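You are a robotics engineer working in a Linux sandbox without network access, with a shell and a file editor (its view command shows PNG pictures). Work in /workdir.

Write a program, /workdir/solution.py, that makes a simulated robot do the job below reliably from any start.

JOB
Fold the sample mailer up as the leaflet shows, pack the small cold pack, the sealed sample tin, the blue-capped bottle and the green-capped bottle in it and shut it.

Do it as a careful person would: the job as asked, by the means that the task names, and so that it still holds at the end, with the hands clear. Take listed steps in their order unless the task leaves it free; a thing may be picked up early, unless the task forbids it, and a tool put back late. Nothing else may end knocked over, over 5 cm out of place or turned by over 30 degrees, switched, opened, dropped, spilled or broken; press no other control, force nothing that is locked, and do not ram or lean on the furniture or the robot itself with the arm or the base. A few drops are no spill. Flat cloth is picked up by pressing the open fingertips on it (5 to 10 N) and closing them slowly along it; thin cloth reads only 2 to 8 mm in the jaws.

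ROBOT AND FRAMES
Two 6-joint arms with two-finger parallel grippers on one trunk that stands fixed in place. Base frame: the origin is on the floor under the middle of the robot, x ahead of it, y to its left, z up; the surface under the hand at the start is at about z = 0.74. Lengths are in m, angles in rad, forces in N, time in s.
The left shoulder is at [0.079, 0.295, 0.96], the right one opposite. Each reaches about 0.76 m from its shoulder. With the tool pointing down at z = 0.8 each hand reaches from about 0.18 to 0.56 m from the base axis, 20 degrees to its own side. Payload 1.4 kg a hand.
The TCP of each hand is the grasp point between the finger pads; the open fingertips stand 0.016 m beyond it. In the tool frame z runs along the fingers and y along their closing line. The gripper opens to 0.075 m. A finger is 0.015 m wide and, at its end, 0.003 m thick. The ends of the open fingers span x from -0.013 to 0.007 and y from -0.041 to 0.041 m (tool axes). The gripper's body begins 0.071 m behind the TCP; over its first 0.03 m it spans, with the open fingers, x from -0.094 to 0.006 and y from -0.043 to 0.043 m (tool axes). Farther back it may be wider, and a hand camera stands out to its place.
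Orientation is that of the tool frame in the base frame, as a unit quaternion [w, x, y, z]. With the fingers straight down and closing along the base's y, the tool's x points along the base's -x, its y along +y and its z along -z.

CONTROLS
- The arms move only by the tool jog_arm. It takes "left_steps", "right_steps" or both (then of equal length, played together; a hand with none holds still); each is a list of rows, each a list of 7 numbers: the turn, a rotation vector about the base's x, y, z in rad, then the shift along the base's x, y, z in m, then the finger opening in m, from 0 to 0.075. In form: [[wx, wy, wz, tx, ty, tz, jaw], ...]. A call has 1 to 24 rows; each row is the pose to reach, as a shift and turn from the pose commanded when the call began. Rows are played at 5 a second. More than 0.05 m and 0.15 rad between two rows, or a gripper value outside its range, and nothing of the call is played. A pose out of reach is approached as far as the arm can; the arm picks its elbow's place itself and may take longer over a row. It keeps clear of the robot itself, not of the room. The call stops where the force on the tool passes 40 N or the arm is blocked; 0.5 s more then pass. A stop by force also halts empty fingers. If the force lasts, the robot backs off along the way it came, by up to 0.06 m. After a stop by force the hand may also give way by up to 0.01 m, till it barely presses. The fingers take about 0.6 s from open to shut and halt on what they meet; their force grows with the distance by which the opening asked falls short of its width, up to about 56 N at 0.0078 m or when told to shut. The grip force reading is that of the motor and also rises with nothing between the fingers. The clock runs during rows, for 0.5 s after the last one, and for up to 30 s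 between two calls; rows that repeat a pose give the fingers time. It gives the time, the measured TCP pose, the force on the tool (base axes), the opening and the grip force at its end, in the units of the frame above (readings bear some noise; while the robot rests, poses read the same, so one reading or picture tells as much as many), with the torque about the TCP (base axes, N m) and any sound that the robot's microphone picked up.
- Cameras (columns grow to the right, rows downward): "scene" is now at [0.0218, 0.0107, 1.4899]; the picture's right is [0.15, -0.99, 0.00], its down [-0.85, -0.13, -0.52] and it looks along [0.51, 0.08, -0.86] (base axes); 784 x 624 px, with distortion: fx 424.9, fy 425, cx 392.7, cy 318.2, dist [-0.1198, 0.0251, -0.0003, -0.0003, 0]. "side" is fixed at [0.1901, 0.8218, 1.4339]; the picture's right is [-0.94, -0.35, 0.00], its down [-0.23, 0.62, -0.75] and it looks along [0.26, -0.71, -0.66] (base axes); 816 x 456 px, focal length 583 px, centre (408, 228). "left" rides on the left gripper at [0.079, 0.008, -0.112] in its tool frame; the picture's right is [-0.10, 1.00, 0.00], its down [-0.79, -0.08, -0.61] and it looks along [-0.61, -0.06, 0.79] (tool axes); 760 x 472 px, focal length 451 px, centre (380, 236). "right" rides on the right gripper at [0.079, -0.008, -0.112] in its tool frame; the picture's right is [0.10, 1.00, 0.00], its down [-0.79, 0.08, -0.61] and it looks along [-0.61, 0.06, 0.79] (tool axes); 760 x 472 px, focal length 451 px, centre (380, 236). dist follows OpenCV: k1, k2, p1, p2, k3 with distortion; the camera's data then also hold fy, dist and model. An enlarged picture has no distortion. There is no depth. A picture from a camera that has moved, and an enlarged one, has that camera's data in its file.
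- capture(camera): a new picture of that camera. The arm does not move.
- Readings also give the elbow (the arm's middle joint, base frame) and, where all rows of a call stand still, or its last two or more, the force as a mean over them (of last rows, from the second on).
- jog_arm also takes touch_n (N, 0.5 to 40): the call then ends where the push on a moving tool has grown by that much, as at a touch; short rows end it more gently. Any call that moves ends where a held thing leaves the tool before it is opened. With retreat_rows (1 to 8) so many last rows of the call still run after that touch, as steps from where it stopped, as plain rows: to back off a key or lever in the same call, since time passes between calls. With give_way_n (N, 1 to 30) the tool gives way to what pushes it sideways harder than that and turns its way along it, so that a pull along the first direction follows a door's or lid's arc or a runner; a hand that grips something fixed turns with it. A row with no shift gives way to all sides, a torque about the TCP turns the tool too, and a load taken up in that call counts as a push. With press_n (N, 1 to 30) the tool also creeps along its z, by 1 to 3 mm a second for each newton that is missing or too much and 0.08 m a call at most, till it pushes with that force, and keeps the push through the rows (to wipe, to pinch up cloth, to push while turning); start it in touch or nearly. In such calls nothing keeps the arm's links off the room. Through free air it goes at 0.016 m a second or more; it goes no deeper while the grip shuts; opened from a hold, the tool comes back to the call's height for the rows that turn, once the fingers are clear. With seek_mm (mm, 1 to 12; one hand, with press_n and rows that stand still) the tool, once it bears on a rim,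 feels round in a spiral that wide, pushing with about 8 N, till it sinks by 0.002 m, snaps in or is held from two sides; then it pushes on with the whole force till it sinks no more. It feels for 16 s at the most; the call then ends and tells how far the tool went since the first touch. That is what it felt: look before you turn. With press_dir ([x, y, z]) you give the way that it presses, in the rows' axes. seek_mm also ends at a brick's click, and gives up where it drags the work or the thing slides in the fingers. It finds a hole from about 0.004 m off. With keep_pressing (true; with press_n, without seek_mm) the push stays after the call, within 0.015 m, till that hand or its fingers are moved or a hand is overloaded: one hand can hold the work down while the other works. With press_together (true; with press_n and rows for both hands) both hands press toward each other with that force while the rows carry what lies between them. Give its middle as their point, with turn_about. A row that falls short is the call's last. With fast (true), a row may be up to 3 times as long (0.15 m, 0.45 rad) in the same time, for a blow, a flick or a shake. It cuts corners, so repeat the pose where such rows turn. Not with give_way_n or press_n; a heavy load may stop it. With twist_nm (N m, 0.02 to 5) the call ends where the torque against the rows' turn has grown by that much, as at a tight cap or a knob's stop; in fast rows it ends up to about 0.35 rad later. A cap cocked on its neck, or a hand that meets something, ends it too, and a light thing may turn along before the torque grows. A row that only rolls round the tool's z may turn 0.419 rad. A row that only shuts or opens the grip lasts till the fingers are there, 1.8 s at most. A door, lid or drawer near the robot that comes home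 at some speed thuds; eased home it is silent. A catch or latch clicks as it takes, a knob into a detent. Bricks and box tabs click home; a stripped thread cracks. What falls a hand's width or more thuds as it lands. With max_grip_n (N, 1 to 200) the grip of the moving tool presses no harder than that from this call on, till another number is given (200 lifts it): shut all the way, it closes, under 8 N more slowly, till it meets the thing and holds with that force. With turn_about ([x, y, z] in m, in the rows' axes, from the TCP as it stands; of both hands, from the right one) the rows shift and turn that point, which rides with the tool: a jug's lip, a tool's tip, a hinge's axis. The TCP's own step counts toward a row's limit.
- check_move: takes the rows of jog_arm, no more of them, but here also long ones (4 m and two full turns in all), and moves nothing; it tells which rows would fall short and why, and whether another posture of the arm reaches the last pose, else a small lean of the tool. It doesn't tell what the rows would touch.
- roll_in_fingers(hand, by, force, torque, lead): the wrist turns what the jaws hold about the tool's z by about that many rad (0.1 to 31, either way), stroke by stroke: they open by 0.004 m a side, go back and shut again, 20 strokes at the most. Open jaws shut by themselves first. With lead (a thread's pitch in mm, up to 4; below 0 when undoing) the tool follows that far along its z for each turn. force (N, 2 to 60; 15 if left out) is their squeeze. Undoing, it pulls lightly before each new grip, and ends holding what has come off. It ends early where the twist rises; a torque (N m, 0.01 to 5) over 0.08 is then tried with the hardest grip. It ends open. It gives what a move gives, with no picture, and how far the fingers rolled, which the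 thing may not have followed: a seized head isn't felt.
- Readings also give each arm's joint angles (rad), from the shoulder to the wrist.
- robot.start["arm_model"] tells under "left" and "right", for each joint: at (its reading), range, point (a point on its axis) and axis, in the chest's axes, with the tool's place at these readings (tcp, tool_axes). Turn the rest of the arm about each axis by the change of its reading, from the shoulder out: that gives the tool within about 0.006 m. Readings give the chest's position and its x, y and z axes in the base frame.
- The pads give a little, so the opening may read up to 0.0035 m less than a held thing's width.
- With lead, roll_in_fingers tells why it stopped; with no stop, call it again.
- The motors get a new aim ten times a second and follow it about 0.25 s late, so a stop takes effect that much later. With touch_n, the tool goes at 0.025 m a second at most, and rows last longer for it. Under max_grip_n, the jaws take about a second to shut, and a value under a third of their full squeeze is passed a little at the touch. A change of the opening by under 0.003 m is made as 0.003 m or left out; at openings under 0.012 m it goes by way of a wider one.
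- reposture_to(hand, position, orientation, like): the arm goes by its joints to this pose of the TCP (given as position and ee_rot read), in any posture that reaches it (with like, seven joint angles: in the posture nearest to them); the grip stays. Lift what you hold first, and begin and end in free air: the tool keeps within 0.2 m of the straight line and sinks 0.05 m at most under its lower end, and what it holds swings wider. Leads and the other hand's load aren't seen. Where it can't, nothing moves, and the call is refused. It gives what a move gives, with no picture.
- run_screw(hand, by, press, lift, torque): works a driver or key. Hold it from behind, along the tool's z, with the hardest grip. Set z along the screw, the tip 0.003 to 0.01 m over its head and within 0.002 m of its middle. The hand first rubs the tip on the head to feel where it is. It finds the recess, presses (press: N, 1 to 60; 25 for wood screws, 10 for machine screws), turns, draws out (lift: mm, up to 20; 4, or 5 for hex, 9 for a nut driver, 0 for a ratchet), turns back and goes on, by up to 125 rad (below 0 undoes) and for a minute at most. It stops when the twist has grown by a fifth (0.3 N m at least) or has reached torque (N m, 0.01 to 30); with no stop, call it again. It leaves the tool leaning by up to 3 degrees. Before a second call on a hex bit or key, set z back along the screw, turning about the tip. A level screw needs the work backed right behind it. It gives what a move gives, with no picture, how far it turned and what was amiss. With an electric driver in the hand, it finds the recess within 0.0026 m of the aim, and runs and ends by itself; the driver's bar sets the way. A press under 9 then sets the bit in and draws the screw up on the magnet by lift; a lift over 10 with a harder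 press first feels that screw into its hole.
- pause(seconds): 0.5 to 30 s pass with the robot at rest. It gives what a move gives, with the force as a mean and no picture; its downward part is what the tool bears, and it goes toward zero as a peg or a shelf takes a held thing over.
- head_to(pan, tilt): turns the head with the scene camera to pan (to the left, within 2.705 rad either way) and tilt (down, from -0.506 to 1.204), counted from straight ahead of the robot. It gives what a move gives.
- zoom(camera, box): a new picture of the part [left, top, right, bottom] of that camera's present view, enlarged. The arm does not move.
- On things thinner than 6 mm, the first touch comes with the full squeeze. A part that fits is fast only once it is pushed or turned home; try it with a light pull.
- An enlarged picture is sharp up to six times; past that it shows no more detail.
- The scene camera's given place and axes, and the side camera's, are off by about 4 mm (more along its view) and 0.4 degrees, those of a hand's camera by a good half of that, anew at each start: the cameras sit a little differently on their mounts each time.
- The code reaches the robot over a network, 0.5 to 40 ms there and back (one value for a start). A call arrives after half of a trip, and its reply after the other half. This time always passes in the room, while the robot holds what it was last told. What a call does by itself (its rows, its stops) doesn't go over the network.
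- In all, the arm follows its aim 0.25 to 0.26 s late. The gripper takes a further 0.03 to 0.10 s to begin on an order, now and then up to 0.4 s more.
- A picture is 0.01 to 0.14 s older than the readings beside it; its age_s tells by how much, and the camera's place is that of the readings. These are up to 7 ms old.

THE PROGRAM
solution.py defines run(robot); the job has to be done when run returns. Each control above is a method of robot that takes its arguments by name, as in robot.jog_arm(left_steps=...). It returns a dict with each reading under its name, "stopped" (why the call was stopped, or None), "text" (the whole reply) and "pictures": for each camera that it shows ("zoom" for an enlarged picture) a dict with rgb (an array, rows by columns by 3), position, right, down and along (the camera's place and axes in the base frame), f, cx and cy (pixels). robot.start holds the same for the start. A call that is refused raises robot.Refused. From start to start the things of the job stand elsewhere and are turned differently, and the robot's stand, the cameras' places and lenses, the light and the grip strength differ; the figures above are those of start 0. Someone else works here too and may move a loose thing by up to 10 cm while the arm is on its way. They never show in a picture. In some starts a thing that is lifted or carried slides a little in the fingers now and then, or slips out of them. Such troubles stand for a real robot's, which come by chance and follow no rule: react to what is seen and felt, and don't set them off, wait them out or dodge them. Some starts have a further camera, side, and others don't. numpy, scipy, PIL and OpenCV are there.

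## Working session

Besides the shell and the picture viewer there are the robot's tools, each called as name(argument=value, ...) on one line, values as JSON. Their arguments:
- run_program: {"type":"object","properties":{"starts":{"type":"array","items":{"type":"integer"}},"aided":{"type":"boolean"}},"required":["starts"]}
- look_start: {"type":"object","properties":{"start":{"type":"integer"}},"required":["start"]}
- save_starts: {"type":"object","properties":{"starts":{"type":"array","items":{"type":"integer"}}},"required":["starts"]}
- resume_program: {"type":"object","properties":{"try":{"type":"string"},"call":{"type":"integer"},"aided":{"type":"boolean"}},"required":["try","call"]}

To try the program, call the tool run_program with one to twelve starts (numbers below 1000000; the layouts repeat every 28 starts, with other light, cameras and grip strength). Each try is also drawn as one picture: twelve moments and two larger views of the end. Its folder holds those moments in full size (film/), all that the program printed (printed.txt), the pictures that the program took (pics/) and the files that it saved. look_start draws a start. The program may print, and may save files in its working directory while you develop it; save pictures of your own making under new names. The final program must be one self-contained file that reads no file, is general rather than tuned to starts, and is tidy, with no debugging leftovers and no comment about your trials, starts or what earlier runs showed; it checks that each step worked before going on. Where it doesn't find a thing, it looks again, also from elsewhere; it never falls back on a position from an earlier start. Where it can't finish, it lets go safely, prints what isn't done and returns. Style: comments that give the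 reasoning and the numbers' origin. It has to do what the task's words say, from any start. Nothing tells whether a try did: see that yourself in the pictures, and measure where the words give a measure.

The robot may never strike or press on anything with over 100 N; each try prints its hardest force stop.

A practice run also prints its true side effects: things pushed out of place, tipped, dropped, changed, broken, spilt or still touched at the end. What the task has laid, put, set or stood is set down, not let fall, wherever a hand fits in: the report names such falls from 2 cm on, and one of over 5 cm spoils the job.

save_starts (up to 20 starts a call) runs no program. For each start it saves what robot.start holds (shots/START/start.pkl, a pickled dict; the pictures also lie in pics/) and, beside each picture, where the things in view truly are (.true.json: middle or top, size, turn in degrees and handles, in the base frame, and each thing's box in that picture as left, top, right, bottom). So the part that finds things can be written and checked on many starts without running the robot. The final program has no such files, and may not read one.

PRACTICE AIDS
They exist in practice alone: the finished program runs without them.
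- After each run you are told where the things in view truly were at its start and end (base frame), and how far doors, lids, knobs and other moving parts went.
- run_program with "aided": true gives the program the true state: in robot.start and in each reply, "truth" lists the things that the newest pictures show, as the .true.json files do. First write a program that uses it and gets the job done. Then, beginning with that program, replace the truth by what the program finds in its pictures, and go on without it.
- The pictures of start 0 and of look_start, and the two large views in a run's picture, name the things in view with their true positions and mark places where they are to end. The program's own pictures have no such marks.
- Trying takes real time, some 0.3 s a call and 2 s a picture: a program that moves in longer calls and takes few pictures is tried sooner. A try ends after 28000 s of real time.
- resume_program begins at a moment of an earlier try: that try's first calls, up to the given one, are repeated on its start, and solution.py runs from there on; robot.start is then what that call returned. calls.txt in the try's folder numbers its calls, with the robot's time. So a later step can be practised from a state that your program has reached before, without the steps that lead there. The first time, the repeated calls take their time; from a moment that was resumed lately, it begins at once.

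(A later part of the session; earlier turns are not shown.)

```bash
cd /workdir; sed -n 760,1089p dev/job.py; cat dev/e_job.py dev/dbg.py
```

```text
        rig.go(arm, jaw=item.width + 0.006, hold=3)
        rig.go(arm, box.at(0, np.clip(item.y, -60, 60), 100), speed=0.08)
        rig.go(arm, box.at(-20, 200 * arm.side, 130))
        item.centre = box.at(8, item.y, 0)

    def bend_flap(self, arm):
        rig, box, s = self.rig, self.box, arm.side
        x, z = unit([1, -s, 0]), unit([-1, -s, 0])

        def hold(lid, flap):
            p, R = box.on('flap', (258, 62 * s, 1.5), lid=lid, flap=flap)
            return p, R @ np.c_[x, np.cross(z, x), z]
        first = box.angles['lid'], box.angles['flap']
        p, Q = hold(*first)
        rig.move({arm: [(box.at(20, 200 * s, 200), box.R @ lean(arm, 45, 20, -40), 0.075), (p + box.R @ [0, 0.06 * s, 0], Q), (p,)]})
        rig.settle(arm, within=0.003)
        arm.jaw = 0
        rig.go(arm, hold=5, max_grip_n=200)
        print('  flap', arm.width)
        rig.move({arm: [hold(*a) for a in np.linspace(first, (-30, 116), 10)]})
        rig.settle(arm, within=0.003)
        self.peek(box.at(80, 0, 130), half=200)
        rig.pause(3)
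        arm.bias[:] = 0
        rig.move({arm: [hold(*a) for a in np.linspace((-30, 116), (-22, 65), 6)]})
        p, Q = arm.aim
        rig.move({arm: [(None, None, 0.04), (None,), (None,), (p - 0.06 * Q[:, 2],), (box.at(20, 200 * s, 200), box.R @ lean(arm, 45, 20, 0))]})
        self.peek(box.at(80, 0, 130), half=200)

    def on_wing(self, arm, y, n, jaw, push=(0, 0), lid=0):
        """A point of a path; y, n: how far the front pad's tip is outside the wing's crease and in front of the lid."""
        box, s = self.box, arm.side
        p, R = box.on('lid', (164, s * (91.6 + y), 1.5 + n), lid=lid)
        return p + jaw / 2 * box.R[:, 0], box.R @ lean(arm, np.interp(y, [-20, 30], [75, 66]), 0, 90), jaw, R @ [0, s * push[0], push[1]]

    def bend_wing(self, arm):
        rig, box, s = self.rig, self.box, arm.side
        lid = box.angles['lid']
        rig.move({arm: [(box.at(30, 215 * s, 130), box.R @ lean(arm, 60, 10, 60), 0.02), self.on_wing(arm, 95, 10, 0.02, lid=lid), self.on_wing(arm, 85, -33, 0.02, lid=lid)]})
        rig.settle(arm, within=0.004)
        rig.go(arm, *self.on_wing(arm, 30, -33, 0.02, lid=lid), speed=0.08)
        rig.settle(arm, within=0.003)
        print('  behind', box.local(arm.pose()[0]), box.local(arm.aim[0]))  #dev
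        self.peek(box.at(60, 90 * s, 110), half=120)  #dev
        path = []
        for angle in np.arange(10, 131, 20):
            a = np.radians(angle)
            normal = np.array([-np.sin(a), np.cos(a)])
            y, n = np.interp(angle, [30, 90], [31, 37]) * np.array([np.cos(a), np.sin(a)]) - (1.5 + 3 * max(np.cos(a), 0)) * normal
            path.append(self.on_wing(arm, y, n, np.interp(angle, [10, 70], [0.02, 0.075]), np.interp(angle, [10, 130], [1.5, 3]) * normal, np.interp(angle, [10, 90], [lid + 15, -5])))
        rig.track(arm, path[:4], speed=0.06)
        self.peek(box.at(60, 90 * s, 110), half=170)
        rig.track(arm, path[4:], speed=0.06)
        print('  wing', box.local(arm.pose()[0]), box.local(arm.aim[0]))
        self.peek(box.at(60, 90 * s, 110), half=170)
        rig.track(arm, [self.on_wing(arm, -30, 24, 0.045, (-1.5, 0))], speed=0.06)
        self.peek(box.at(60, 90 * s, 110), half=170)
        rig.go(arm, *self.on_wing(arm, -30, 11, 0.0125, (-1.5, 0)), speed=0.06, hold=20)
        print('  wing', box.local(arm.pose()[0]), box.local(arm.aim[0]), arm.width)
        self.peek(box.at(60, 90 * s, 110), half=170)
        arm.bias[:] = 0
        rig.move({arm: [self.on_wing(arm, -25, 62, 0.075, lid=-12), self.on_wing(arm, 70, 62, 0.075, lid=-12), (box.at(-10, 210 * s, 140), box.R @ lean(arm, 45, 15, 60))]}, speed=0.08)
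        self.peek(box.at(60, 90 * s, 110), half=170)

    def on_flap(self, arm, lid, flap, back, force=0, off=0):
        """A point of a path: one fingertip on the flap, the other on the lid or, while it is steep, behind it."""
        box = self.box
        p, R = box.on('flap', (264, 0, -off), lid=lid, flap=flap)
        Q = box.R @ lean(arm, 28, back, 90)
        across = Q[:, 1] * np.sign(Q[:, 1] @ box.R[:, 0])
        hinge, S = box.on('lid', (118.6, 0, 0), lid=lid)
        jaw = np.interp(flap, [91, 100], [0.075, min((hinge - p) @ S[:, 2] / (across @ S[:, 2]), 0.075)])
        return p + jaw / 2 * across, Q, jaw, force * unit(box.R[:, 0] - UP)

    def back_up(self, arm):
        """The shut fingers stand behind the back wall, so that the mailer can't be pushed away."""
        box, s = self.box, arm.side
        self.rig.move({arm: [(box.at(85, 150 * s, 130), box.R @ lean(arm, 54, 0, 90), 0), (box.at(80, -15 * s, 48),), (box.at(68, -15 * s, 48),)]})
        self.rig.settle(arm, within=0.002)

    def tuck(self, arm, other):
        rig, box = self.rig, self.box
        lid, s = box.angles['lid'], other.side
        least = min(lid + 4, 44)
        p, Q = self.on_flap(arm, lid, min(box.angles['flap'], 55), np.interp(lid, [0, 50], [36, 18]), off=14)[:2]
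        rig.go(other, box.at(-20, 200 * s, 140))
        if lid > 25:
            self.back_up(other)
        rig.move({arm: [(box.at(0, 170 * arm.side, 220), Q, 0.075), (p + box.R @ [0, 0.13 * arm.side, 0.015],), (p + 0.015 * UP,), (p,)]})
        rig.track(arm, [self.on_flap(arm, max(a, least), flap, np.interp(max(a, least), [0, 32], [32, 20]), force)
                        for a, flap, force in ((0, 76, 1), (15, 86, 2), (24, 94, 2.5), (32, 100, 3))], speed=0.06)
        print('  tuck', box.local(arm.pose()[0]), box.local(arm.aim[0]), arm.width)  #dev
        self.peek(box.at(0, 0, 90), half=200)  #dev
        if lid <= 25:
            self.back_up(other)
        for a, flap, back in ((40, 108, 25), (46, 113, 29), (50, 114, 32), (56, 114, 36), (62, 112, 40)):
            rig.track(arm, [self.on_flap(arm, max(a, least), flap, back, 4)], speed=0.05)
            self.peek(box.at(0, 0, 70), half=170)  #dev
        for a, back, jaw in ((68, 32, 0.041), (73, 22, 0.044), (78, 12, 0.05)):
            rig.track(arm, [self.on_lid(arm, a, 4, back, jaw)], speed=0.05)
            self.peek(box.at(0, 0, 70), half=170)  #dev
        arm.bias[:] = 0
        rig.move({arm: [self.on_lid(arm, 84, 4)], other: [(box.at(85, -15 * s, 55),), (box.at(90, 150 * s, 130),)]}, speed=0.08)

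    def on_lid(self, arm, lid, force, back=10, jaw=0.06):
        """A point of a path: the open hand's farther fingertip on the lid."""
        box = self.box
        Q = box.R @ lean(arm, 28, back, 90)
        across = Q[:, 1] * np.sign(Q[:, 1] @ box.R[:, 0])
        return box.on('lid', (192, 0, 0), lid=lid)[0] - jaw / 2 * across, Q, jaw, -force * UP

    def press_lid(self, arm, force):
        rig = self.rig
        rig.move({arm: [self.on_lid(arm, 89, 4), self.on_lid(arm, 89, force)]}, speed=0.05, hold=2)
        print('  lid', self.box.local(arm.pose()[0]), arm.force)  #dev
        self.peek(self.box.at(0, 0, 50), half=170)  #dev
        rig.pause(25)
        self.let_up(arm, 0.06 * UP)
        self.peek(self.box.at(0, 0, 50), half=170)  #dev

    # ------------------------------------------------------------ the job

    def ready(self, arm):
        self.rig.go(arm, self.box.at(-20, 220 * arm.side, 125), self.box.R @ lean(arm, 35, 10, 30))

    def repeat(self, done, step, tries=3, panels=()):
        """Repeat a step, with a look after each go, until the picture shows that it is done."""
        for _ in range(tries):
            if done():
                return True
            try:
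                step()
            except Stopped:
                print('RETREAT')
                self.retreat()
            self.look(*panels)
        return done()

    def until(self, done, step, complaint, tries=3, panels=()):
        if not self.repeat(done, step, tries, panels):
            raise Failed(complaint)

    def retreat(self):
        """From wherever the hands are: let go, draw the fingers out along their length, go over the lid and park."""
        rig = self.rig
        self.holder = None
        for arm in rig.arms:
            arm.laden = False
            for _ in range(3):
                try:
                    arm.bias[:] = 0
                    p, Q = arm.pose()
                    if abs(p[1]) < 0.42 or p[2] < 0.9:
                        rig.go(arm, p, Q, np.clip(arm.width + 0.015, 0.02, 0.075), hold=2, max_grip_n=200)
                        out = p - 0.08 * Q[:, 2]
                        high = np.array([np.clip(out[0], 0.3, 0.38), out[1], TABLE + 0.26])
                        rig.move({arm: [(out,), (high, lean(arm, 0, 35)), (high * [1, 0, 1] + [0, 0.4 * arm.side, 0],)]}, speed=0.1)
                    self.park(arm)
                    break
                except Stopped:
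                    continue

    def hold_box(self, arm, y=50):
        """This hand pinches the front wall and presses the mailer on the table."""
        if self.holder is arm and arm.width > 0.0008:
            return
        self.let_go()
        self.square_up(0.03, 10)
        self.take_front(arm, y * arm.side)
        self.rig.go(arm, push=-12 * UP)
        self.holder = arm
        self.look()
        self.grasp = self.box.local(arm.pose()[0]), self.box.yaw, arm.pose()[1]

    def let_go(self):
        if self.holder:
            self.leave_front(self.holder)
            self.park(self.holder)
            self.holder = None

    def back_wall(self):
        self.box.loose += ['back wall', 'lid']
        self.until(lambda: self.box.angles['back wall'] > 78, self.raise_back, 'the back wall does not stand')

    def front_wall(self):
        self.until(lambda: self.box.angles['front wall'] > 80, self.raise_front, 'the front wall does not stand')
        self.box.loose.remove('front wall')

    def square_up(self, within=0.015, degrees=5):
        box, L = self.box, self.rig.left

        def step():
            if box.yaw > 30:
                self.rig.move({L: self.over_the_lid() + [(box.at(-45, -30, 120), facing(box.R[:, 0], 0, 27))]})
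            self.carry(L, self.home, 0)
            self.park(L)
        self.until(lambda: self.lies_at(self.home, 0, within, degrees), step, 'the mailer could not be set square')

    def other(self, arm):
        return self.rig.arms[arm.side > 0]

    def ear(self, arm, end):
        box, ear = self.box, arm.name + (' back ear' if end > 0 else ' front ear')

        def step():
            self.hold_box(self.other(arm))
            self.ready(arm)
            self.fold_ear(arm, end)
            self.park(arm)
            box.angles[ear] = 86
        self.look(ear)
        self.until(lambda: box.angles[ear] > 65, step, f'the {ear} does not stay in', panels=[ear])
        box.angles[ear] = 88

    def upright(self, arm):
        def step():
            self.hold_box(self.other(arm))
            self.ready(arm)
            self.straighten(arm)
            self.park(arm)
        self.until(lambda: self.box.angles['back wall'] > 85, step, 'the back wall does not stand')

    def side_wall(self, arm):
        box, clicks = self.box, self.rig.clicks
        outer, top, inner = panels = [arm.name + part for part in (' outer wall', ' wall top', ' inner wall')]

        def step():
            self.hold_box(self.other(arm))
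            self.ready(arm)
            if box.angles[outer] < 35 or box.angles[top] + box.angles[inner] < 35:
                self.swing_side(arm, self.holder)
            self.roll_side(arm, self.holder)
            self.park(arm)
            box.angles.update(zip(panels, (90, 87, 93)))
        self.upright(arm)
        self.until(lambda: box.angles[outer] > 83 and self.rig.clicks > clicks, step, f'the {arm.name} side wall does not lock', panels=panels)
        box.angles.update(zip(panels, (90, 87, 93)))

    def sides_up(self):
        self.box.loose.remove('back wall')
        self.box.angles['back wall'] = 90

    def seen_inside(self, item):
        """How much of the thing's own colour the head sees through the mailer's opening; 1 for its whole outline."""
        box = self.box
        opening = np.array([box.at(x, y, 66) for x in (-50, 50) for y in (-93, 93)])
        picture = self.picture(opening)
        seen = picture.cover(sum(picture.maps[hue] for hue, _, _ in item.parts), [opening])[0]
        whole = picture.cover(np.ones_like(picture.light), item.solids(*box.origin[:2], 0))[0]
        print('  packed?', item.name, round(seen / whole, 2), round(picture.cover(picture.maps[item.parts[-1][0]], [opening])[0] / whole, 2))  #dev
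        return seen / whole

    def pack(self, item):
        rig, box = self.rig, self.box

        def step():
            self.let_go()
            self.find_items([item])
            arm, pitch = self.pick(item, STEEP + FLAT)
            source = arm.aim[0] - 0.04 * UP, arm.aim[1]
            if pitch not in STEEP:
                self.set_down(arm, item, *self.free_place(arm, item, pitch))
            else:
                try:
                    self.place(arm, item, pitch)
                except Stopped:
                    if not (arm.laden and arm.holds(item)):
                        raise
                    rig.move({arm: [(np.r_[arm.pose()[0][:2], TABLE + 0.12],), (box.at(-10, 200 * arm.side, 120),)]})
                    self.set_down(arm, item, *source)
            self.park(arm)
        before = self.seen_inside(item)
        self.until(lambda: self.seen_inside(item) > before + 0.3, step, f'the {item.name} is not packed', 6)

    def flap(self):
        box, (L, R) = self.box, self.rig.arms

        def step():
            self.hold_box(R, 40)
            self.bend_flap(L)
            self.park(L)
            box.angles['flap'] = 61
        self.until(lambda: box.angles['flap'] > 50, step, 'the flap does not stay bent')

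    def wing(self, arm):
        box, wing = self.box, arm.name + ' wing'

        def step():
            self.hold_box(self.other(arm), 40)
            self.bend_wing(arm)
            self.park(arm)
            box.angles[wing] = 92
        self.until(lambda: box.angles[wing] > 82, step, f'the {wing} does not stay bent', panels=[wing])

    def shut(self):
        box, (L, R) = self.box, self.rig.arms

        def done():
            # From the head, a lid that is more than a third of the way down lies within the mailer's outline.
            lid = box.printed_angle(self.picture(np.concatenate(box.solids())))
            if lid:
                box.angles['lid'] = lid
            elif box.angles['lid'] > 30:
                box.angles['lid'] = 35
            return box.angles['lid'] > 86

        def step():
            self.let_go()
            self.look()
            # Only a flap that is inside the front wall keeps the lid down farther than 65 degrees.
            if box.angles['lid'] < 65:
                self.tuck(R, L)
                self.press_lid(R, 9)
            else:
                p, Q, jaw, _ = self.on_lid(R, box.angles['lid'], 0)
                self.rig.move({R: [(p + 0.06 * UP, Q, jaw), (p + 0.012 * UP,)]})
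                self.press_lid(R, 18)
            self.park()
            box.angles.update({'lid': 90, 'flap': 89})
        self.until(done, step, 'the lid does not stay shut', 4)

    def stages(self):
        L, R = self.rig.arms
        return dict(survey=self.survey, cal_left=lambda: self.calibrate(L), cal_right=lambda: self.calibrate(R), make_room=self.make_room,
                    turn_blank=self.turn_blank, keep_room=self.make_room, lift_edges=self.lift_edges,
                    back_wall=self.back_wall, front_wall=self.front_wall, square_up=self.square_up,
                    rb_ear=lambda: self.ear(R, 1), rf_ear=lambda: self.ear(R, -1), lb_ear=lambda: self.ear(L, 1), lf_ear=lambda: self.ear(L, -1),
                    left_side=lambda: self.side_wall(L), right_side=lambda: self.side_wall(R), sides_up=self.sides_up,
                    **{'pack%d' % k: lambda item=item: self.pack(item) for k, item in enumerate(self.items)},
                    flap=self.flap, left_wing=lambda: self.wing(L), right_wing=lambda: self.wing(R), shut=self.shut)

PEEK=True
DRY=os.getcwd()=='/tmp/dry'
def mine(n): return n[14:].replace('lid wing','wing').replace('tuck ','')
class Spy:
    """keeps the newest truth"""
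    def __init__(s,r): s.r=r; s.last=r.start; s.n=0
    def __getattr__(s,k):
        v=getattr(s.r,k)
        if k in('start','Refused') or not callable(v): return v
        def f(**a):
            s.last=v(**a); s.n+=1; return s.last
        return f
def _peek(self,p=None,half=130,cam='side',update=False,tag=''):
    if not PEEK: return
    rig=self.rig; v=getattr(rig,'sidev',None)
    if v is None or cam=='scene': cam,v,half='scene',self.head,half*0.65
    r=zoom_at(rig.robot,cam,v,self.box.at(0,0,30) if p is None else p,half)
    print('   truth',tag,tr(r))
Job.peek=_peek
_look=Job.look
def look(self,*panels,**k):
    box=self.box; panels=list(dict.fromkeys(box.loose+list(panels))); before=(box.origin.copy(),box.yaw,dict(box.angles))
    if DRY and hasattr(self,'edge'):
        self.nlook=getattr(self,'nlook',0)+1
        if hasattr(self,'planned'): box.origin,box.yaw=self.planned; box.origin=np.r_[box.origin[:2],TABLE]; del self.planned
        self.share=1
        for p in panels: box.angles[p]+=10*(0<=box.angles[p]<20 and p in('flap','front wall'))
        return None
    pic=_look(self,*panels,**k); r=self.rig.robot.last
    T={mine(t['name']):t['now'] for t in r.get('truth',[]) if 'now' in t}; m=[t for t in r.get('truth',[]) if t['name']=='sample mailer']
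    err=f"err {((box.origin[:2]-m[0]['centre'][:2])*1000).round().astype(int)} {(box.yaw-m[0]['yaw']-90+180)%360-180:.1f}" if m else ''
    print(f"LOOK t{self.rig.reply['time']:.0f}",box.origin[:2].round(3),round(box.yaw,1),f'q{self.share:.2f}',err,' '.join(f"{short('sample mailer '+p)}={box.angles[p]:.0f}/{T.get(p,float('nan')):.0f}" for p in panels),'|',' '.join(f"{short('sample mailer '+p)}={v:.0f}" for p,v in sorted(T.items()) if p not in panels and abs(v-box.angles[p])>3))
    self.nlook=getattr(self,'nlook',0)+1
    pickle.dump(dict(pic=r['pictures']['zoom'],shift=self.head_shift,turn=self.head_turn,backdrop=self.backdrop.astype(np.int8),before=before,after=(box.origin,box.yaw,dict(box.angles)),panels=panels,truth=r.get('truth'),q=[a.q for a in self.rig.arms]),open(f'look_{self.nlook:02d}.pkl','wb'))
    return pic
Job.look=look
def tip(a): return box.local(a.pose()[0]).round(1)
def begin(robot,path=None):
    global rig,L,R,job,box
    robot=Spy(robot)
    if path: job=load_state(robot,path)
    else:
        job=Job(robot)
        job.rig.sidev=View(robot.start['pictures']['side']) if 'side' in robot.start['pictures'] else None
    rig=job.rig; L,R=rig.arms; box=job.box
def stages(first=None,last=None):
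    S=job.stages(); names=list(S)
    for n in names[names.index(first) if first else 0:names.index(last)+1 if last else None]:
        print('==',n); S[n](); save_state(job,n)
import builtins, traceback
def print(*a,**k):
    if DRY: return builtins.print(*a,**k)
    with open('log.txt','a') as f: builtins.print(*a,**k,file=f)
def guard(f):
    def run(robot):
        try: f(robot); msg='DONE'
        except Failed as e: msg=f'FAILED {e}'
        except Exception: msg=traceback.format_exc()[-600:]
        print(msg); builtins.print(msg)
    return run

import pickle, os, glob
np.set_printoptions(precision=4, suppress=True, linewidth=200)
def save_state(obj, name):
    _reg()
    rig = getattr(obj, 'rig', obj); robot = rig.robot; rig.robot = None; rep = rig.reply; rig.reply = None
    pickle.dump(obj, open(f'state_{name}.pkl', 'wb')); rig.robot = robot; rig.reply = rep
    print('CHECKPOINT', name, 'time', rep['time'])
def load_state(robot, path):
    _reg()
    obj = pickle.load(open(path, 'rb')); rig = getattr(obj, 'rig', obj); rig.robot = robot; rig.reply = robot.start
    return obj
def zoom_at(robot, cam, view, P, half):
    u, v = view.project(P); H, W = view.rgb.shape[:2]; a = half; b = half * H / W
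    u = np.clip(u, a, W - a); v = np.clip(v, b, H - b)
    return robot.zoom(camera=cam, box=[int(u - a), int(v - b), int(u + a), int(v + b)])
def short(n): return ''.join(w[0] for w in n[14:].split()).upper() if n[14:] not in ('lid',) else 'lid'
def tr(r):
    t = r.get('truth', []); m = [x for x in t if x['name'] == 'sample mailer']
    return (f"{m[0]['centre']} y{m[0]['yaw'] + 90} t{m[0]['tilt']} " if m else '') + ' '.join(f"{short(x['name'])}={x['now']:.0f}" for x in sorted(t, key=lambda x: x['name']) if 'now' in x and abs(x['now']) > 0.6)
import sys, types
def _reg():
    m = types.ModuleType('devmod'); m.__dict__.update(globals()); sys.modules['devmod'] = m
    for v in list(globals().values()):
        if isinstance(v, type) and v.__module__ in ('<run_path>', 'devmod'): v.__module__ = 'devmod'
```

run_program(starts=[56,57,58,59,60,61,62,63,64,66,67,69], aided=true)

```text
start 56: the program ran to its end; ended at 1219 s after 723 calls; force stops 0; side effects: none; picture: runs/075_start56/film.png
truly, at the start (base frame, m): sample mailer middle [0.434, 0.024, 0.741], turned -102.0 degrees; small cold pack middle [0.553, -0.292, 0.749], turned -42.0 degrees; sample mailer inside top [0.438, 0.023, 0.743], turned -102.0 degrees; sealed sample tin middle [0.346, -0.294, 0.751], turned 144.0 degrees; blue-capped bottle middle [0.389, 0.423, 0.753], turned -12.0 degrees; green-capped bottle middle [0.626, 0.329, 0.753], turned -111.0 degrees; sample mailer right inner wall middle [0.39, -0.179, 0.741], turned to 0.0 degrees (shut 90.0, open 0.0); sample mailer right wall top middle [0.397, -0.144, 0.741], turned to 0.0 degrees (shut 90.0, open 0.0); sample mailer right outer wall middle [0.405, -0.109, 0.741], turned to -0.0 degrees (shut 90.0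, open 0.0); sample mailer left front ear middle [0.377, 0.163, 0.741], turned to -0.0 degrees (shut 90.0, open 0.0); sample mailer right front ear middle [0.324, -0.079, 0.741], turned to -0.0 degrees (shut 90.0, open 0.0); sample mailer right back ear middle [0.49, -0.115, 0.741], turned to 0.0 degrees (shut 90.0, open 0.0); sample mailer left wall top middle [0.47, 0.192, 0.741], turned to 0.0 degrees (shut 90.0, open 0.0); sample mailer left outer wall middle [0.463, 0.157, 0.741], turned to -0.0 degrees (shut 90.0, open 0.0); sample mailer left inner wall middle [0.478, 0.226, 0.741], turned to 0.0 degrees (shut 90.0, open 0.0); sample mailer front wall middle [0.35, 0.042, 0.741], turned to 0.0 degrees (shut 90.0, open 0.0)
truly, at the end (base frame, m): sample mailer middle [0.414, 0.0, 0.741], turned -90.0 degrees; small cold pack middle [0.421, -0.025, 0.752], turned 1.0 degrees; sample mailer inside top [0.418, 0.0, 0.743], turned -90.0 degrees; sealed sample tin middle [0.416, 0.024, 0.754], turned 142.0 degrees; blue-capped bottle middle [0.417, -0.065, 0.756], turned 0.0 degrees; green-capped bottle middle [0.424, 0.065, 0.756], turned 180.0 degrees; sample mailer right wall top middle [0.415, -0.1, 0.806], turned to 91.2 degrees (shut 90.0, open 0.0); sample mailer right front ear middle [0.384, -0.101, 0.773], turned to 89.5 degrees (shut 90.0, open 0.0); sample mailer right outer wall middle [0.415, -0.104, 0.774], turned to 89.6 degrees (shut 90.0, open 0.0); sample mailer left wall top middle [0.413, 0.1, 0.807], turned to 90.0 degrees (shut 90.0, open 0.0); sample mailer right inner wall middle [0.415, -0.097, 0.774], turned to 88.1 degrees (shut 90.0, open 0.0); sample mailer right lid wing middle [0.416, -0.093, 0.78], turned to 89.1 degrees (shut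 90.0, open 0.0); sample mailer left front ear middle [0.383, 0.1, 0.773], turned to 89.5 degrees (shut 90.0, open 0.0); sample mailer right back ear middle [0.444, -0.1, 0.772], turned to 89.5 degrees (shut 90.0, open 0.0); sample mailer left outer wall middle [0.413, 0.103, 0.774], turned to 89.6 degrees (shut 90.0, open 0.0)
truly, parts that move: sample mailer right inner wall turns from 90 (shut) to 0 (open) degrees: 0 at the start, -0.1 to 107.9 on the way, 88.1 at the end; sample mailer right wall top turns from 90 (shut) to 0 (open) degrees: 0 at the start, 0 to 98.9 on the way, 91.2 at the end; sample mailer right outer wall turns from 90 (shut) to 0 (open) degrees: -0 at the start, -0.1 to 90.4 on the way, 89.6 at the end; sample mailer left front ear turns from 90 (shut) to 0 (open) degrees: -0 at the start, -73.6 to 143 on the way, 89.5 at the end; sample mailer right front ear turns from 90 (shut) to 0 (open) degrees: -0 at the start, -73.6 to 148.7 on the way, 89.5 at the end; sample mailer right back ear turns from 90 (shut) to 0 (open) degrees: 0 at the start, -75.9 to 143.1 on the way, 89.5 at the end; sample mailer left wall top turns from 90 (shut) to 0 (open) degrees: 0 at the start, 0 to 99.6 on the way, 90 at the end; sample mailer left outer wall turns from 90 (shut) to 0 (open) degrees: -0 at the start, -0.5 to 90.4 on the way, 89.6 at the end
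DONE

start 57: the program ran to its end; ended at 1237 s after 722 calls; force stops 0; side effects: none; picture: runs/075_start57/film.png
truly, at the start (base frame, m): sample mailer middle [0.455, -0.02, 0.741], turned -78.0 degrees; small cold pack middle [0.636, -0.244, 0.749], turned -15.0 degrees; sample mailer inside top [0.459, -0.019, 0.743], turned -78.0 degrees; sealed sample tin middle [0.388, -0.308, 0.751], turned 74.0 degrees; blue-capped bottle middle [0.596, 0.249, 0.753], turned -27.0 degrees; green-capped bottle middle [0.435, 0.284, 0.753], turned 93.0 degrees; sample mailer right front ear middle [0.397, -0.158, 0.741], turned to -0.0 degrees (shut 90.0, open 0.0); sample mailer right outer wall middle [0.483, -0.153, 0.741], turned to -0.0 degrees (shut 90.0, open 0.0); sample mailer right wall top middle [0.49, -0.188, 0.741], turned to 0.0 degrees (shut 90.0, open 0.0); sample mailer front wall middle [0.37, -0.037, 0.741], turned to 0.0 degrees (shut 90.0, open 0.0); sample mailer right inner wall middle [0.498, -0.222, 0.741], turned to 0.0 degrees (shut 90.0, open 0.0); sample mailer right back ear middle [0.564, -0.123, 0.741], turned to 0.0 degrees (shut 90.0, open 0.0); sample mailer back wall middle [0.54, -0.002, 0.741], turned to -0.0 degrees (shut 90.0, open 0.0); sample mailer left front ear middle [0.346, 0.084, 0.741], turned to -0.0 degrees (shut 90.0, open 0.0); sample mailer right lid wing middle [0.647, -0.098, 0.741], turned to 0.0 degrees (shut 90.0, open 0.0); sample mailer left outer wall middle [0.427, 0.113, 0.741], turned to -0.0 degrees (shut 90.0, open 0.0)
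truly, at the end (base frame, m): sample mailer middle [0.415, -0.01, 0.741], turned -90.0 degrees; small cold pack middle [0.424, -0.039, 0.752], turned 0.0 degrees; sample mailer inside top [0.419, -0.009, 0.743], turned -90.0 degrees; sealed sample tin middle [0.428, 0.011, 0.754], turned 94.0 degrees; blue-capped bottle middle [0.42, -0.078, 0.756], turned 0.0 degrees; green-capped bottle middle [0.422, 0.058, 0.756], turned 180.0 degrees; sample mailer right wall top middle [0.416, -0.11, 0.807], turned to 90.3 degrees (shut 90.0, open 0.0); sample mailer right front ear middle [0.385, -0.11, 0.773], turned to 89.5 degrees (shut 90.0, open 0.0); sample mailer right outer wall middle [0.416, -0.113, 0.774], turned to 89.6 degrees (shut 90.0, open 0.0); sample mailer left wall top middle [0.414, 0.091, 0.807], turned to 90.2 degrees (shut 90.0, open 0.0); sample mailer right inner wall middle [0.416, -0.106, 0.775], turned to 89.1 degrees (shut 90.0, open 0.0); sample mailer right lid wing middle [0.417, -0.102, 0.78], turned to 89.1 degrees (shut 90.0, open 0.0); sample mailer left front ear middle [0.383, 0.09, 0.773], turned to 89.5 degrees (shut 90.0, open 0.0); sample mailer right back ear middle [0.445, -0.109, 0.772], turned to 89.5 degrees (shut 90.0, open 0.0); sample mailer left outer wall middle [0.414, 0.094, 0.774], turned to 89.6 degrees (shut 90.0, open 0.0)
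truly, parts that move: sample mailer right front ear turns from 90 (shut) to 0 (open) degrees: -0 at the start, -64.8 to 145.4 on the way, 89.5 at the end; sample mailer right outer wall turns from 90 (shut) to 0 (open) degrees: -0 at the start, -0 to 90.4 on the way, 89.6 at the end; sample mailer right wall top turns from 90 (shut) to 0 (open) degrees: 0 at the start, 0 to 99.5 on the way, 90.3 at the end; sample mailer front wall turns from 90 (shut) to 0 (open) degrees: 0 at the start, 0 to 157 on the way, 89.4 at the end; sample mailer right inner wall turns from 90 (shut) to 0 (open) degrees: 0 at the start, -0.1 to 98.7 on the way, 89.1 at the end; sample mailer right back ear turns from 90 (shut) to 0 (open) degrees: 0 at the start, -74.1 to 141.5 on the way, 89.5 at the end; sample mailer back wall turns from 90 (shut) to 0 (open) degrees: -0 at the start, -0.1 to 159.9 on the way, 91 at the end; sample mailer left front ear turns from 90 (shut) to 0 (open) degrees: -0 at the start, -64.8 to 147.7 on the way, 89.5 at the end
DONE

start 58: the program ran to its end; ended at 1348 s after 777 calls; force stops 0; side effects: none; picture: runs/075_start58/film.png
truly, at the start (base frame, m): sample mailer middle [0.458, -0.065, 0.741], turned -96.0 degrees; small cold pack middle [0.618, -0.412, 0.749], turned 100.0 degrees; sample mailer inside top [0.462, -0.065, 0.743], turned -96.0 degrees; sealed sample tin middle [0.406, -0.503, 0.751], turned 153.0 degrees; blue-capped bottle middle [0.686, 0.111, 0.753], turned -26.0 degrees; green-capped bottle middle [0.55, 0.234, 0.753], turned 36.0 degrees; sample mailer right front ear middle [0.36, -0.179, 0.741], turned to -0.0 degrees (shut 90.0, open 0.0); sample mailer right inner wall middle [0.436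, -0.271, 0.741], turned to 0.0 degrees (shut 90.0, open 0.0); sample mailer right wall top middle [0.44, -0.236, 0.741], turned to 0.0 degrees (shut 90.0, open 0.0); sample mailer right outer wall middle [0.444, -0.2, 0.741], turned to -0.0 degrees (shut 90.0, open 0.0); sample mailer right back ear middle [0.53, -0.197, 0.741], turned to 0.0 degrees (shut 90.0, open 0.0); sample mailer front wall middle [0.372, -0.056, 0.741], turned to 0.0 degrees (shut 90.0, open 0.0); sample mailer back wall middle [0.544, -0.074, 0.741], turned to -0.0 degrees (shut 90.0, open 0.0); sample mailer right lid wing middle [0.616, -0.198, 0.741], turned to 0.0 degrees (shut 90.0, open 0.0); sample mailer left front ear middle [0.386, 0.067, 0.741], turned to -0.0 degrees (shut 90.0, open 0.0); sample mailer lid middle [0.628, -0.083, 0.741], turned to -0.0 degrees (shut 90.0, open 0.0)
truly, at the end (base frame, m): sample mailer middle [0.389, -0.023, 0.741], turned -93.0 degrees; small cold pack middle [0.397, -0.05, 0.752], turned 176.0 degrees; sample mailer inside top [0.393, -0.023, 0.743], turned -93.0 degrees; sealed sample tin middle [0.406, 0.001, 0.754], turned -180.0 degrees; blue-capped bottle middle [0.39, -0.088, 0.756], turned -3.0 degrees; green-capped bottle middle [0.407, 0.042, 0.756], turned -7.0 degrees; sample mailer right wall top middle [0.384, -0.123, 0.807], turned to 90.2 degrees (shut 90.0, open 0.0); sample mailer right front ear middle [0.354, -0.122, 0.773], turned to 89.5 degrees (shut 90.0, open 0.0); sample mailer right outer wall middle [0.384, -0.127, 0.774], turned to 89.6 degrees (shut 90.0, open 0.0); sample mailer right inner wall middle [0.385, -0.119, 0.775], turned to 89.1 degrees (shut 90.0, open 0.0); sample mailer right lid wing middle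 [0.386, -0.114, 0.78], turned to 93.3 degrees (shut 90.0, open 0.0); sample mailer right back ear middle [0.414, -0.125, 0.772], turned to 89.5 degrees (shut 90.0, open 0.0); sample mailer left wall top middle [0.394, 0.077, 0.807], turned to 89.3 degrees (shut 90.0, open 0.0); sample mailer left front ear middle [0.364, 0.078, 0.773], turned to 89.5 degrees (shut 90.0, open 0.0)
truly, parts that move: sample mailer right front ear turns from 90 (shut) to 0 (open) degrees: -0 at the start, -74.4 to 144.1 on the way, 89.5 at the end; sample mailer right inner wall turns from 90 (shut) to 0 (open) degrees: 0 at the start, -0.1 to 104.5 on the way, 89.1 at the end; sample mailer right wall top turns from 90 (shut) to 0 (open) degrees: 0 at the start, 0 to 99.4 on the way, 90.2 at the end; sample mailer right outer wall turns from 90 (shut) to 0 (open) degrees: -0 at the start, -0.1 to 90.4 on the way, 89.6 at the end; sample mailer right back ear turns from 90 (shut) to 0 (open) degrees: 0 at the start, -61.5 to 144.2 on the way, 89.5 at the end; sample mailer front wall turns from 90 (shut) to 0 (open) degrees: 0 at the start, 0 to 159.9 on the way, 89.3 at the end; sample mailer back wall turns from 90 (shut) to 0 (open) degrees: -0 at the start, -0.1 to 156 on the way, 91 at the end; sample mailer right lid wing turns from 90 (shut) to 0 (open) degrees: 0 at the start, -6.5 to 162.7 on the way, 93.3 at the end
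DONE

start 59: the program ran to its end; ended at 1207 s after 706 calls; force stops 0; side effects: none; picture: runs/075_start59/film.png
truly, at the start (base frame, m): sample mailer middle [0.414, 0.078, 0.741], turned -87.0 degrees; small cold pack middle [0.52, -0.295, 0.749], turned -70.0 degrees; sample mailer inside top [0.418, 0.078, 0.743], turned -87.0 degrees; sealed sample tin middle [0.582, -0.113, 0.751], turned 90.0 degrees; blue-capped bottle middle [0.514, 0.33, 0.753], turned -19.0 degrees; green-capped bottle middle [0.554, 0.468, 0.753], turned -53.0 degrees; sample mailer left front ear middle [0.324, 0.198, 0.741], turned to -0.0 degrees (shut 90.0, open 0.0); sample mailer left outer wall middle [0.408, 0.214, 0.741], turned to -0.0 degrees (shut 90.0, open 0.0); sample mailer left wall top middle [0.407, 0.25, 0.741], turned to 0.0 degrees (shut 90.0, open 0.0); sample mailer left inner wall middle [0.405, 0.285, 0.741], turned to 0.0 degrees (shut 90.0, open 0.0); sample mailer front wall middle [0.328, 0.074, 0.741], turned to 0.0 degrees (shut 90.0, open 0.0); sample mailer left back ear middle [0.494, 0.205, 0.741], turned to 0.0 degrees (shut 90.0, open 0.0); sample mailer back wall middle [0.501, 0.082, 0.741], turned to -0.0 degrees (shut 90.0, open 0.0); sample mailer left lid wing middle [0.58, 0.201, 0.741], turned to 0.0 degrees (shut 90.0, open 0.0); sample mailer right front ear middle [0.334, -0.05, 0.741], turned to -0.0 degrees (shut 90.0, open 0.0); sample mailer lid middle [0.585, 0.085, 0.741], turned to -0.0 degrees (shut 90.0, open 0.0)
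truly, at the end (base frame, m): sample mailer middle [0.421, 0.011, 0.741], turned -88.0 degrees; sample mailer inside top [0.425, 0.012, 0.743], turned -88.0 degrees; sealed sample tin middle [0.432, 0.034, 0.754], turned 74.0 degrees; blue-capped bottle middle [0.427, -0.056, 0.756], turned 1.0 degrees; green-capped bottle middle [0.419, 0.078, 0.756], turned 2.0 degrees; sample mailer left wall top middle [0.418, 0.112, 0.807], turned to 90.2 degrees (shut 90.0, open 0.0); sample mailer right wall top middle [0.425, -0.089, 0.807], turned to 89.4 degrees (shut 90.0, open 0.0); sample mailer left front ear middle [0.387, 0.11, 0.773], turned to 89.5 degrees (shut 90.0, open 0.0); sample mailer left outer wall middle [0.417, 0.115, 0.774], turned to 89.6 degrees (shut 90.0, open 0.0); sample mailer right front ear middle [0.395, -0.09, 0.773], turned to 89.5 degrees (shut 90.0, open 0.0); sample mailer left inner wall middle [0.418, 0.108, 0.775], turned to 89.2 degrees (shut 90.0, open 0.0); sample mailer right outer wall middle [0.425, -0.092, 0.774], turned to 89.6 degrees (shut 90.0, open 0.0); sample mailer left lid wing middle [0.419, 0.103, 0.78], turned to 92.2 degrees (shut 90.0, open 0.0); sample mailer left back ear middle [0.447, 0.113, 0.772], turned to 89.5 degrees (shut 90.0, open 0.0); sample mailer right inner wall middle [0.425, -0.085, 0.775], turned to 89.9 degrees (shut 90.0, open 0.0)
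truly, parts that move: sample mailer left front ear turns from 90 (shut) to 0 (open) degrees: -0 at the start, -74.6 to 144.8 on the way, 89.5 at the end; sample mailer left outer wall turns from 90 (shut) to 0 (open) degrees: -0 at the start, -0.7 to 90.4 on the way, 89.6 at the end; sample mailer left wall top turns from 90 (shut) to 0 (open) degrees: 0 at the start, 0 to 99.5 on the way, 90.2 at the end; sample mailer left inner wall turns from 90 (shut) to 0 (open) degrees: 0 at the start, 0 to 111.1 on the way, 89.2 at the end; sample mailer front wall turns from 90 (shut) to 0 (open) degrees: 0 at the start, 0 to 160 on the way, 89.4 at the end; sample mailer left back ear turns from 90 (shut) to 0 (open) degrees: 0 at the start, -73.3 to 146.4 on the way, 89.5 at the end; sample mailer back wall turns from 90 (shut) to 0 (open) degrees: -0 at the start, -0.1 to 159.6 on the way, 91 at the end; sample mailer left lid wing turns from 90 (shut) to 0 (open) degrees: 0 at the start, 0 to 165.8 on the way, 92.2 at the end
DONE

start 60: the program ran to its end; ended at 1291 s after 768 calls; force stops 0; side effects: none; picture: runs/075_start60/film.png
truly, at the start (base frame, m): sample mailer middle [0.411, 0.038, 0.741], turned -105.0 degrees; small cold pack middle [0.328, -0.245, 0.749], turned 121.0 degrees; sample mailer inside top [0.415, 0.037, 0.743], turned -105.0 degrees; sealed sample tin middle [0.479, -0.227, 0.751], turned -23.0 degrees; blue-capped bottle middle [0.46, 0.405, 0.753], turned -158.0 degrees; green-capped bottle middle [0.351, 0.288, 0.753], turned -63.0 degrees; sample mailer left front ear middle [0.362, 0.18, 0.741], turned to -0.0 degrees (shut 90.0, open 0.0); sample mailer right front ear middle [0.297, -0.059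, 0.741], turned to -0.0 degrees (shut 90.0, open 0.0); sample mailer right outer wall middle [0.376, -0.093, 0.741], turned to -0.0 degrees (shut 90.0, open 0.0); sample mailer right wall top middle [0.367, -0.127, 0.741], turned to 0.0 degrees (shut 90.0, open 0.0); sample mailer right inner wall middle [0.357, -0.161, 0.741], turned to 0.0 degrees (shut 90.0, open 0.0); sample mailer left outer wall middle [0.447, 0.17, 0.741], turned to -0.0 degrees (shut 90.0, open 0.0); sample mailer left wall top middle [0.456, 0.204, 0.741], turned to 0.0 degrees (shut 90.0, open 0.0); sample mailer left inner wall middle [0.466, 0.238, 0.741], turned to 0.0 degrees (shut 90.0, open 0.0); sample mailer front wall middle [0.328, 0.061, 0.741], turned to 0.0 degrees (shut 90.0, open 0.0); sample mailer right back ear middle [0.461, -0.103, 0.741], turned to 0.0 degrees (shut 90.0, open 0.0)
truly, at the end (base frame, m): sample mailer middle [0.435, 0.012, 0.741], turned -83.0 degrees; small cold pack middle [0.441, -0.015, 0.752], turned -177.0 degrees; sealed sample tin middle [0.447, 0.036, 0.754], turned -28.0 degrees; blue-capped bottle middle [0.454, -0.053, 0.756], turned -177.0 degrees; green-capped bottle middle [0.426, 0.077, 0.756], turned 7.0 degrees; sample mailer left wall top middle [0.423, 0.112, 0.807], turned to 90.0 degrees (shut 90.0, open 0.0); sample mailer left front ear middle [0.392, 0.108, 0.773], turned to 89.5 degrees (shut 90.0, open 0.0); sample mailer left outer wall middle [0.422, 0.115, 0.774], turned to 89.6 degrees (shut 90.0, open 0.0); sample mailer left inner wall middle [0.423, 0.108, 0.775], turned to 89.3 degrees (shut 90.0, open 0.0); sample mailer left lid wing middle [0.425, 0.102, 0.78], turned to 95.2 degrees (shut 90.0, open 0.0);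 sample mailer left back ear middle [0.452, 0.115, 0.772], turned to 89.5 degrees (shut 90.0, open 0.0); sample mailer right wall top middle [0.446, -0.087, 0.807], turned to 89.9 degrees (shut 90.0, open 0.0); sample mailer right front ear middle [0.416, -0.091, 0.773], turned to 89.5 degrees (shut 90.0, open 0.0)
truly, parts that move: sample mailer left front ear turns from 90 (shut) to 0 (open) degrees: -0 at the start, -76 to 142.5 on the way, 89.5 at the end; sample mailer right front ear turns from 90 (shut) to 0 (open) degrees: -0 at the start, -76 to 147.3 on the way, 89.5 at the end; sample mailer right outer wall turns from 90 (shut) to 0 (open) degrees: -0 at the start, -0 to 90.4 on the way, 89.6 at the end; sample mailer right wall top turns from 90 (shut) to 0 (open) degrees: 0 at the start, 0 to 99.6 on the way, 89.9 at the end; sample mailer right inner wall turns from 90 (shut) to 0 (open) degrees: 0 at the start, 0 to 109.2 on the way, 89.4 at the end; sample mailer left outer wall turns from 90 (shut) to 0 (open) degrees: -0 at the start, -0.6 to 90.4 on the way, 89.6 at the end; sample mailer left wall top turns from 90 (shut) to 0 (open) degrees: 0 at the start, -0.1 to 99.4 on the way, 90 at the end; sample mailer left inner wall turns from 90 (shut) to 0 (open) degrees: 0 at the start, 0 to 107.7 on the way, 89.3 at the end
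DONE

start 61: the program ran to its end; ended at 1186 s after 680 calls; force stops 0; side effects: none; picture: runs/075_start61/film.png
truly, at the start (base frame, m): sample mailer middle [0.471, -0.084, 0.741], turned -91.0 degrees; small cold pack middle [0.427, -0.475, 0.749], turned 127.0 degrees; sample mailer inside top [0.475, -0.084, 0.743], turned -91.0 degrees; sealed sample tin middle [0.484, -0.379, 0.751], turned 7.0 degrees; blue-capped bottle middle [0.413, 0.295, 0.753], turned -6.0 degrees; green-capped bottle middle [0.597, 0.267, 0.753], turned -142.0 degrees; sample mailer right front ear middle [0.383, -0.205, 0.741], turned to -0.0 degrees (shut 90.0, open 0.0); sample mailer front wall middle [0.385, -0.081, 0.741], turned to 0.0 degrees (shut 90.0, open 0.0); sample mailer left front ear middle [0.389, 0.042, 0.741], turned to -0.0 degrees (shut 90.0, open 0.0); sample mailer right outer wall middle [0.468, -0.219, 0.741], turned to -0.0 degrees (shut 90.0, open 0.0); sample mailer right wall top middle [0.467, -0.255, 0.741], turned to 0.0 degrees (shut 90.0, open 0.0); sample mailer left wall top middle [0.475, 0.088, 0.741], turned to 0.0 degrees (shut 90.0, open 0.0); sample mailer left outer wall middle [0.474, 0.052, 0.741], turned to -0.0 degrees (shut 90.0, open 0.0); sample mailer left inner wall middle [0.476, 0.124, 0.741], turned to 0.0 degrees (shut 90.0, open 0.0); sample mailer right inner wall middle [0.466, -0.291, 0.741], turned to 0.0 degrees (shut 90.0, open 0.0); sample mailer right back ear middle [0.553, -0.209, 0.741], turned to 0.0 degrees (shut 90.0, open 0.0)
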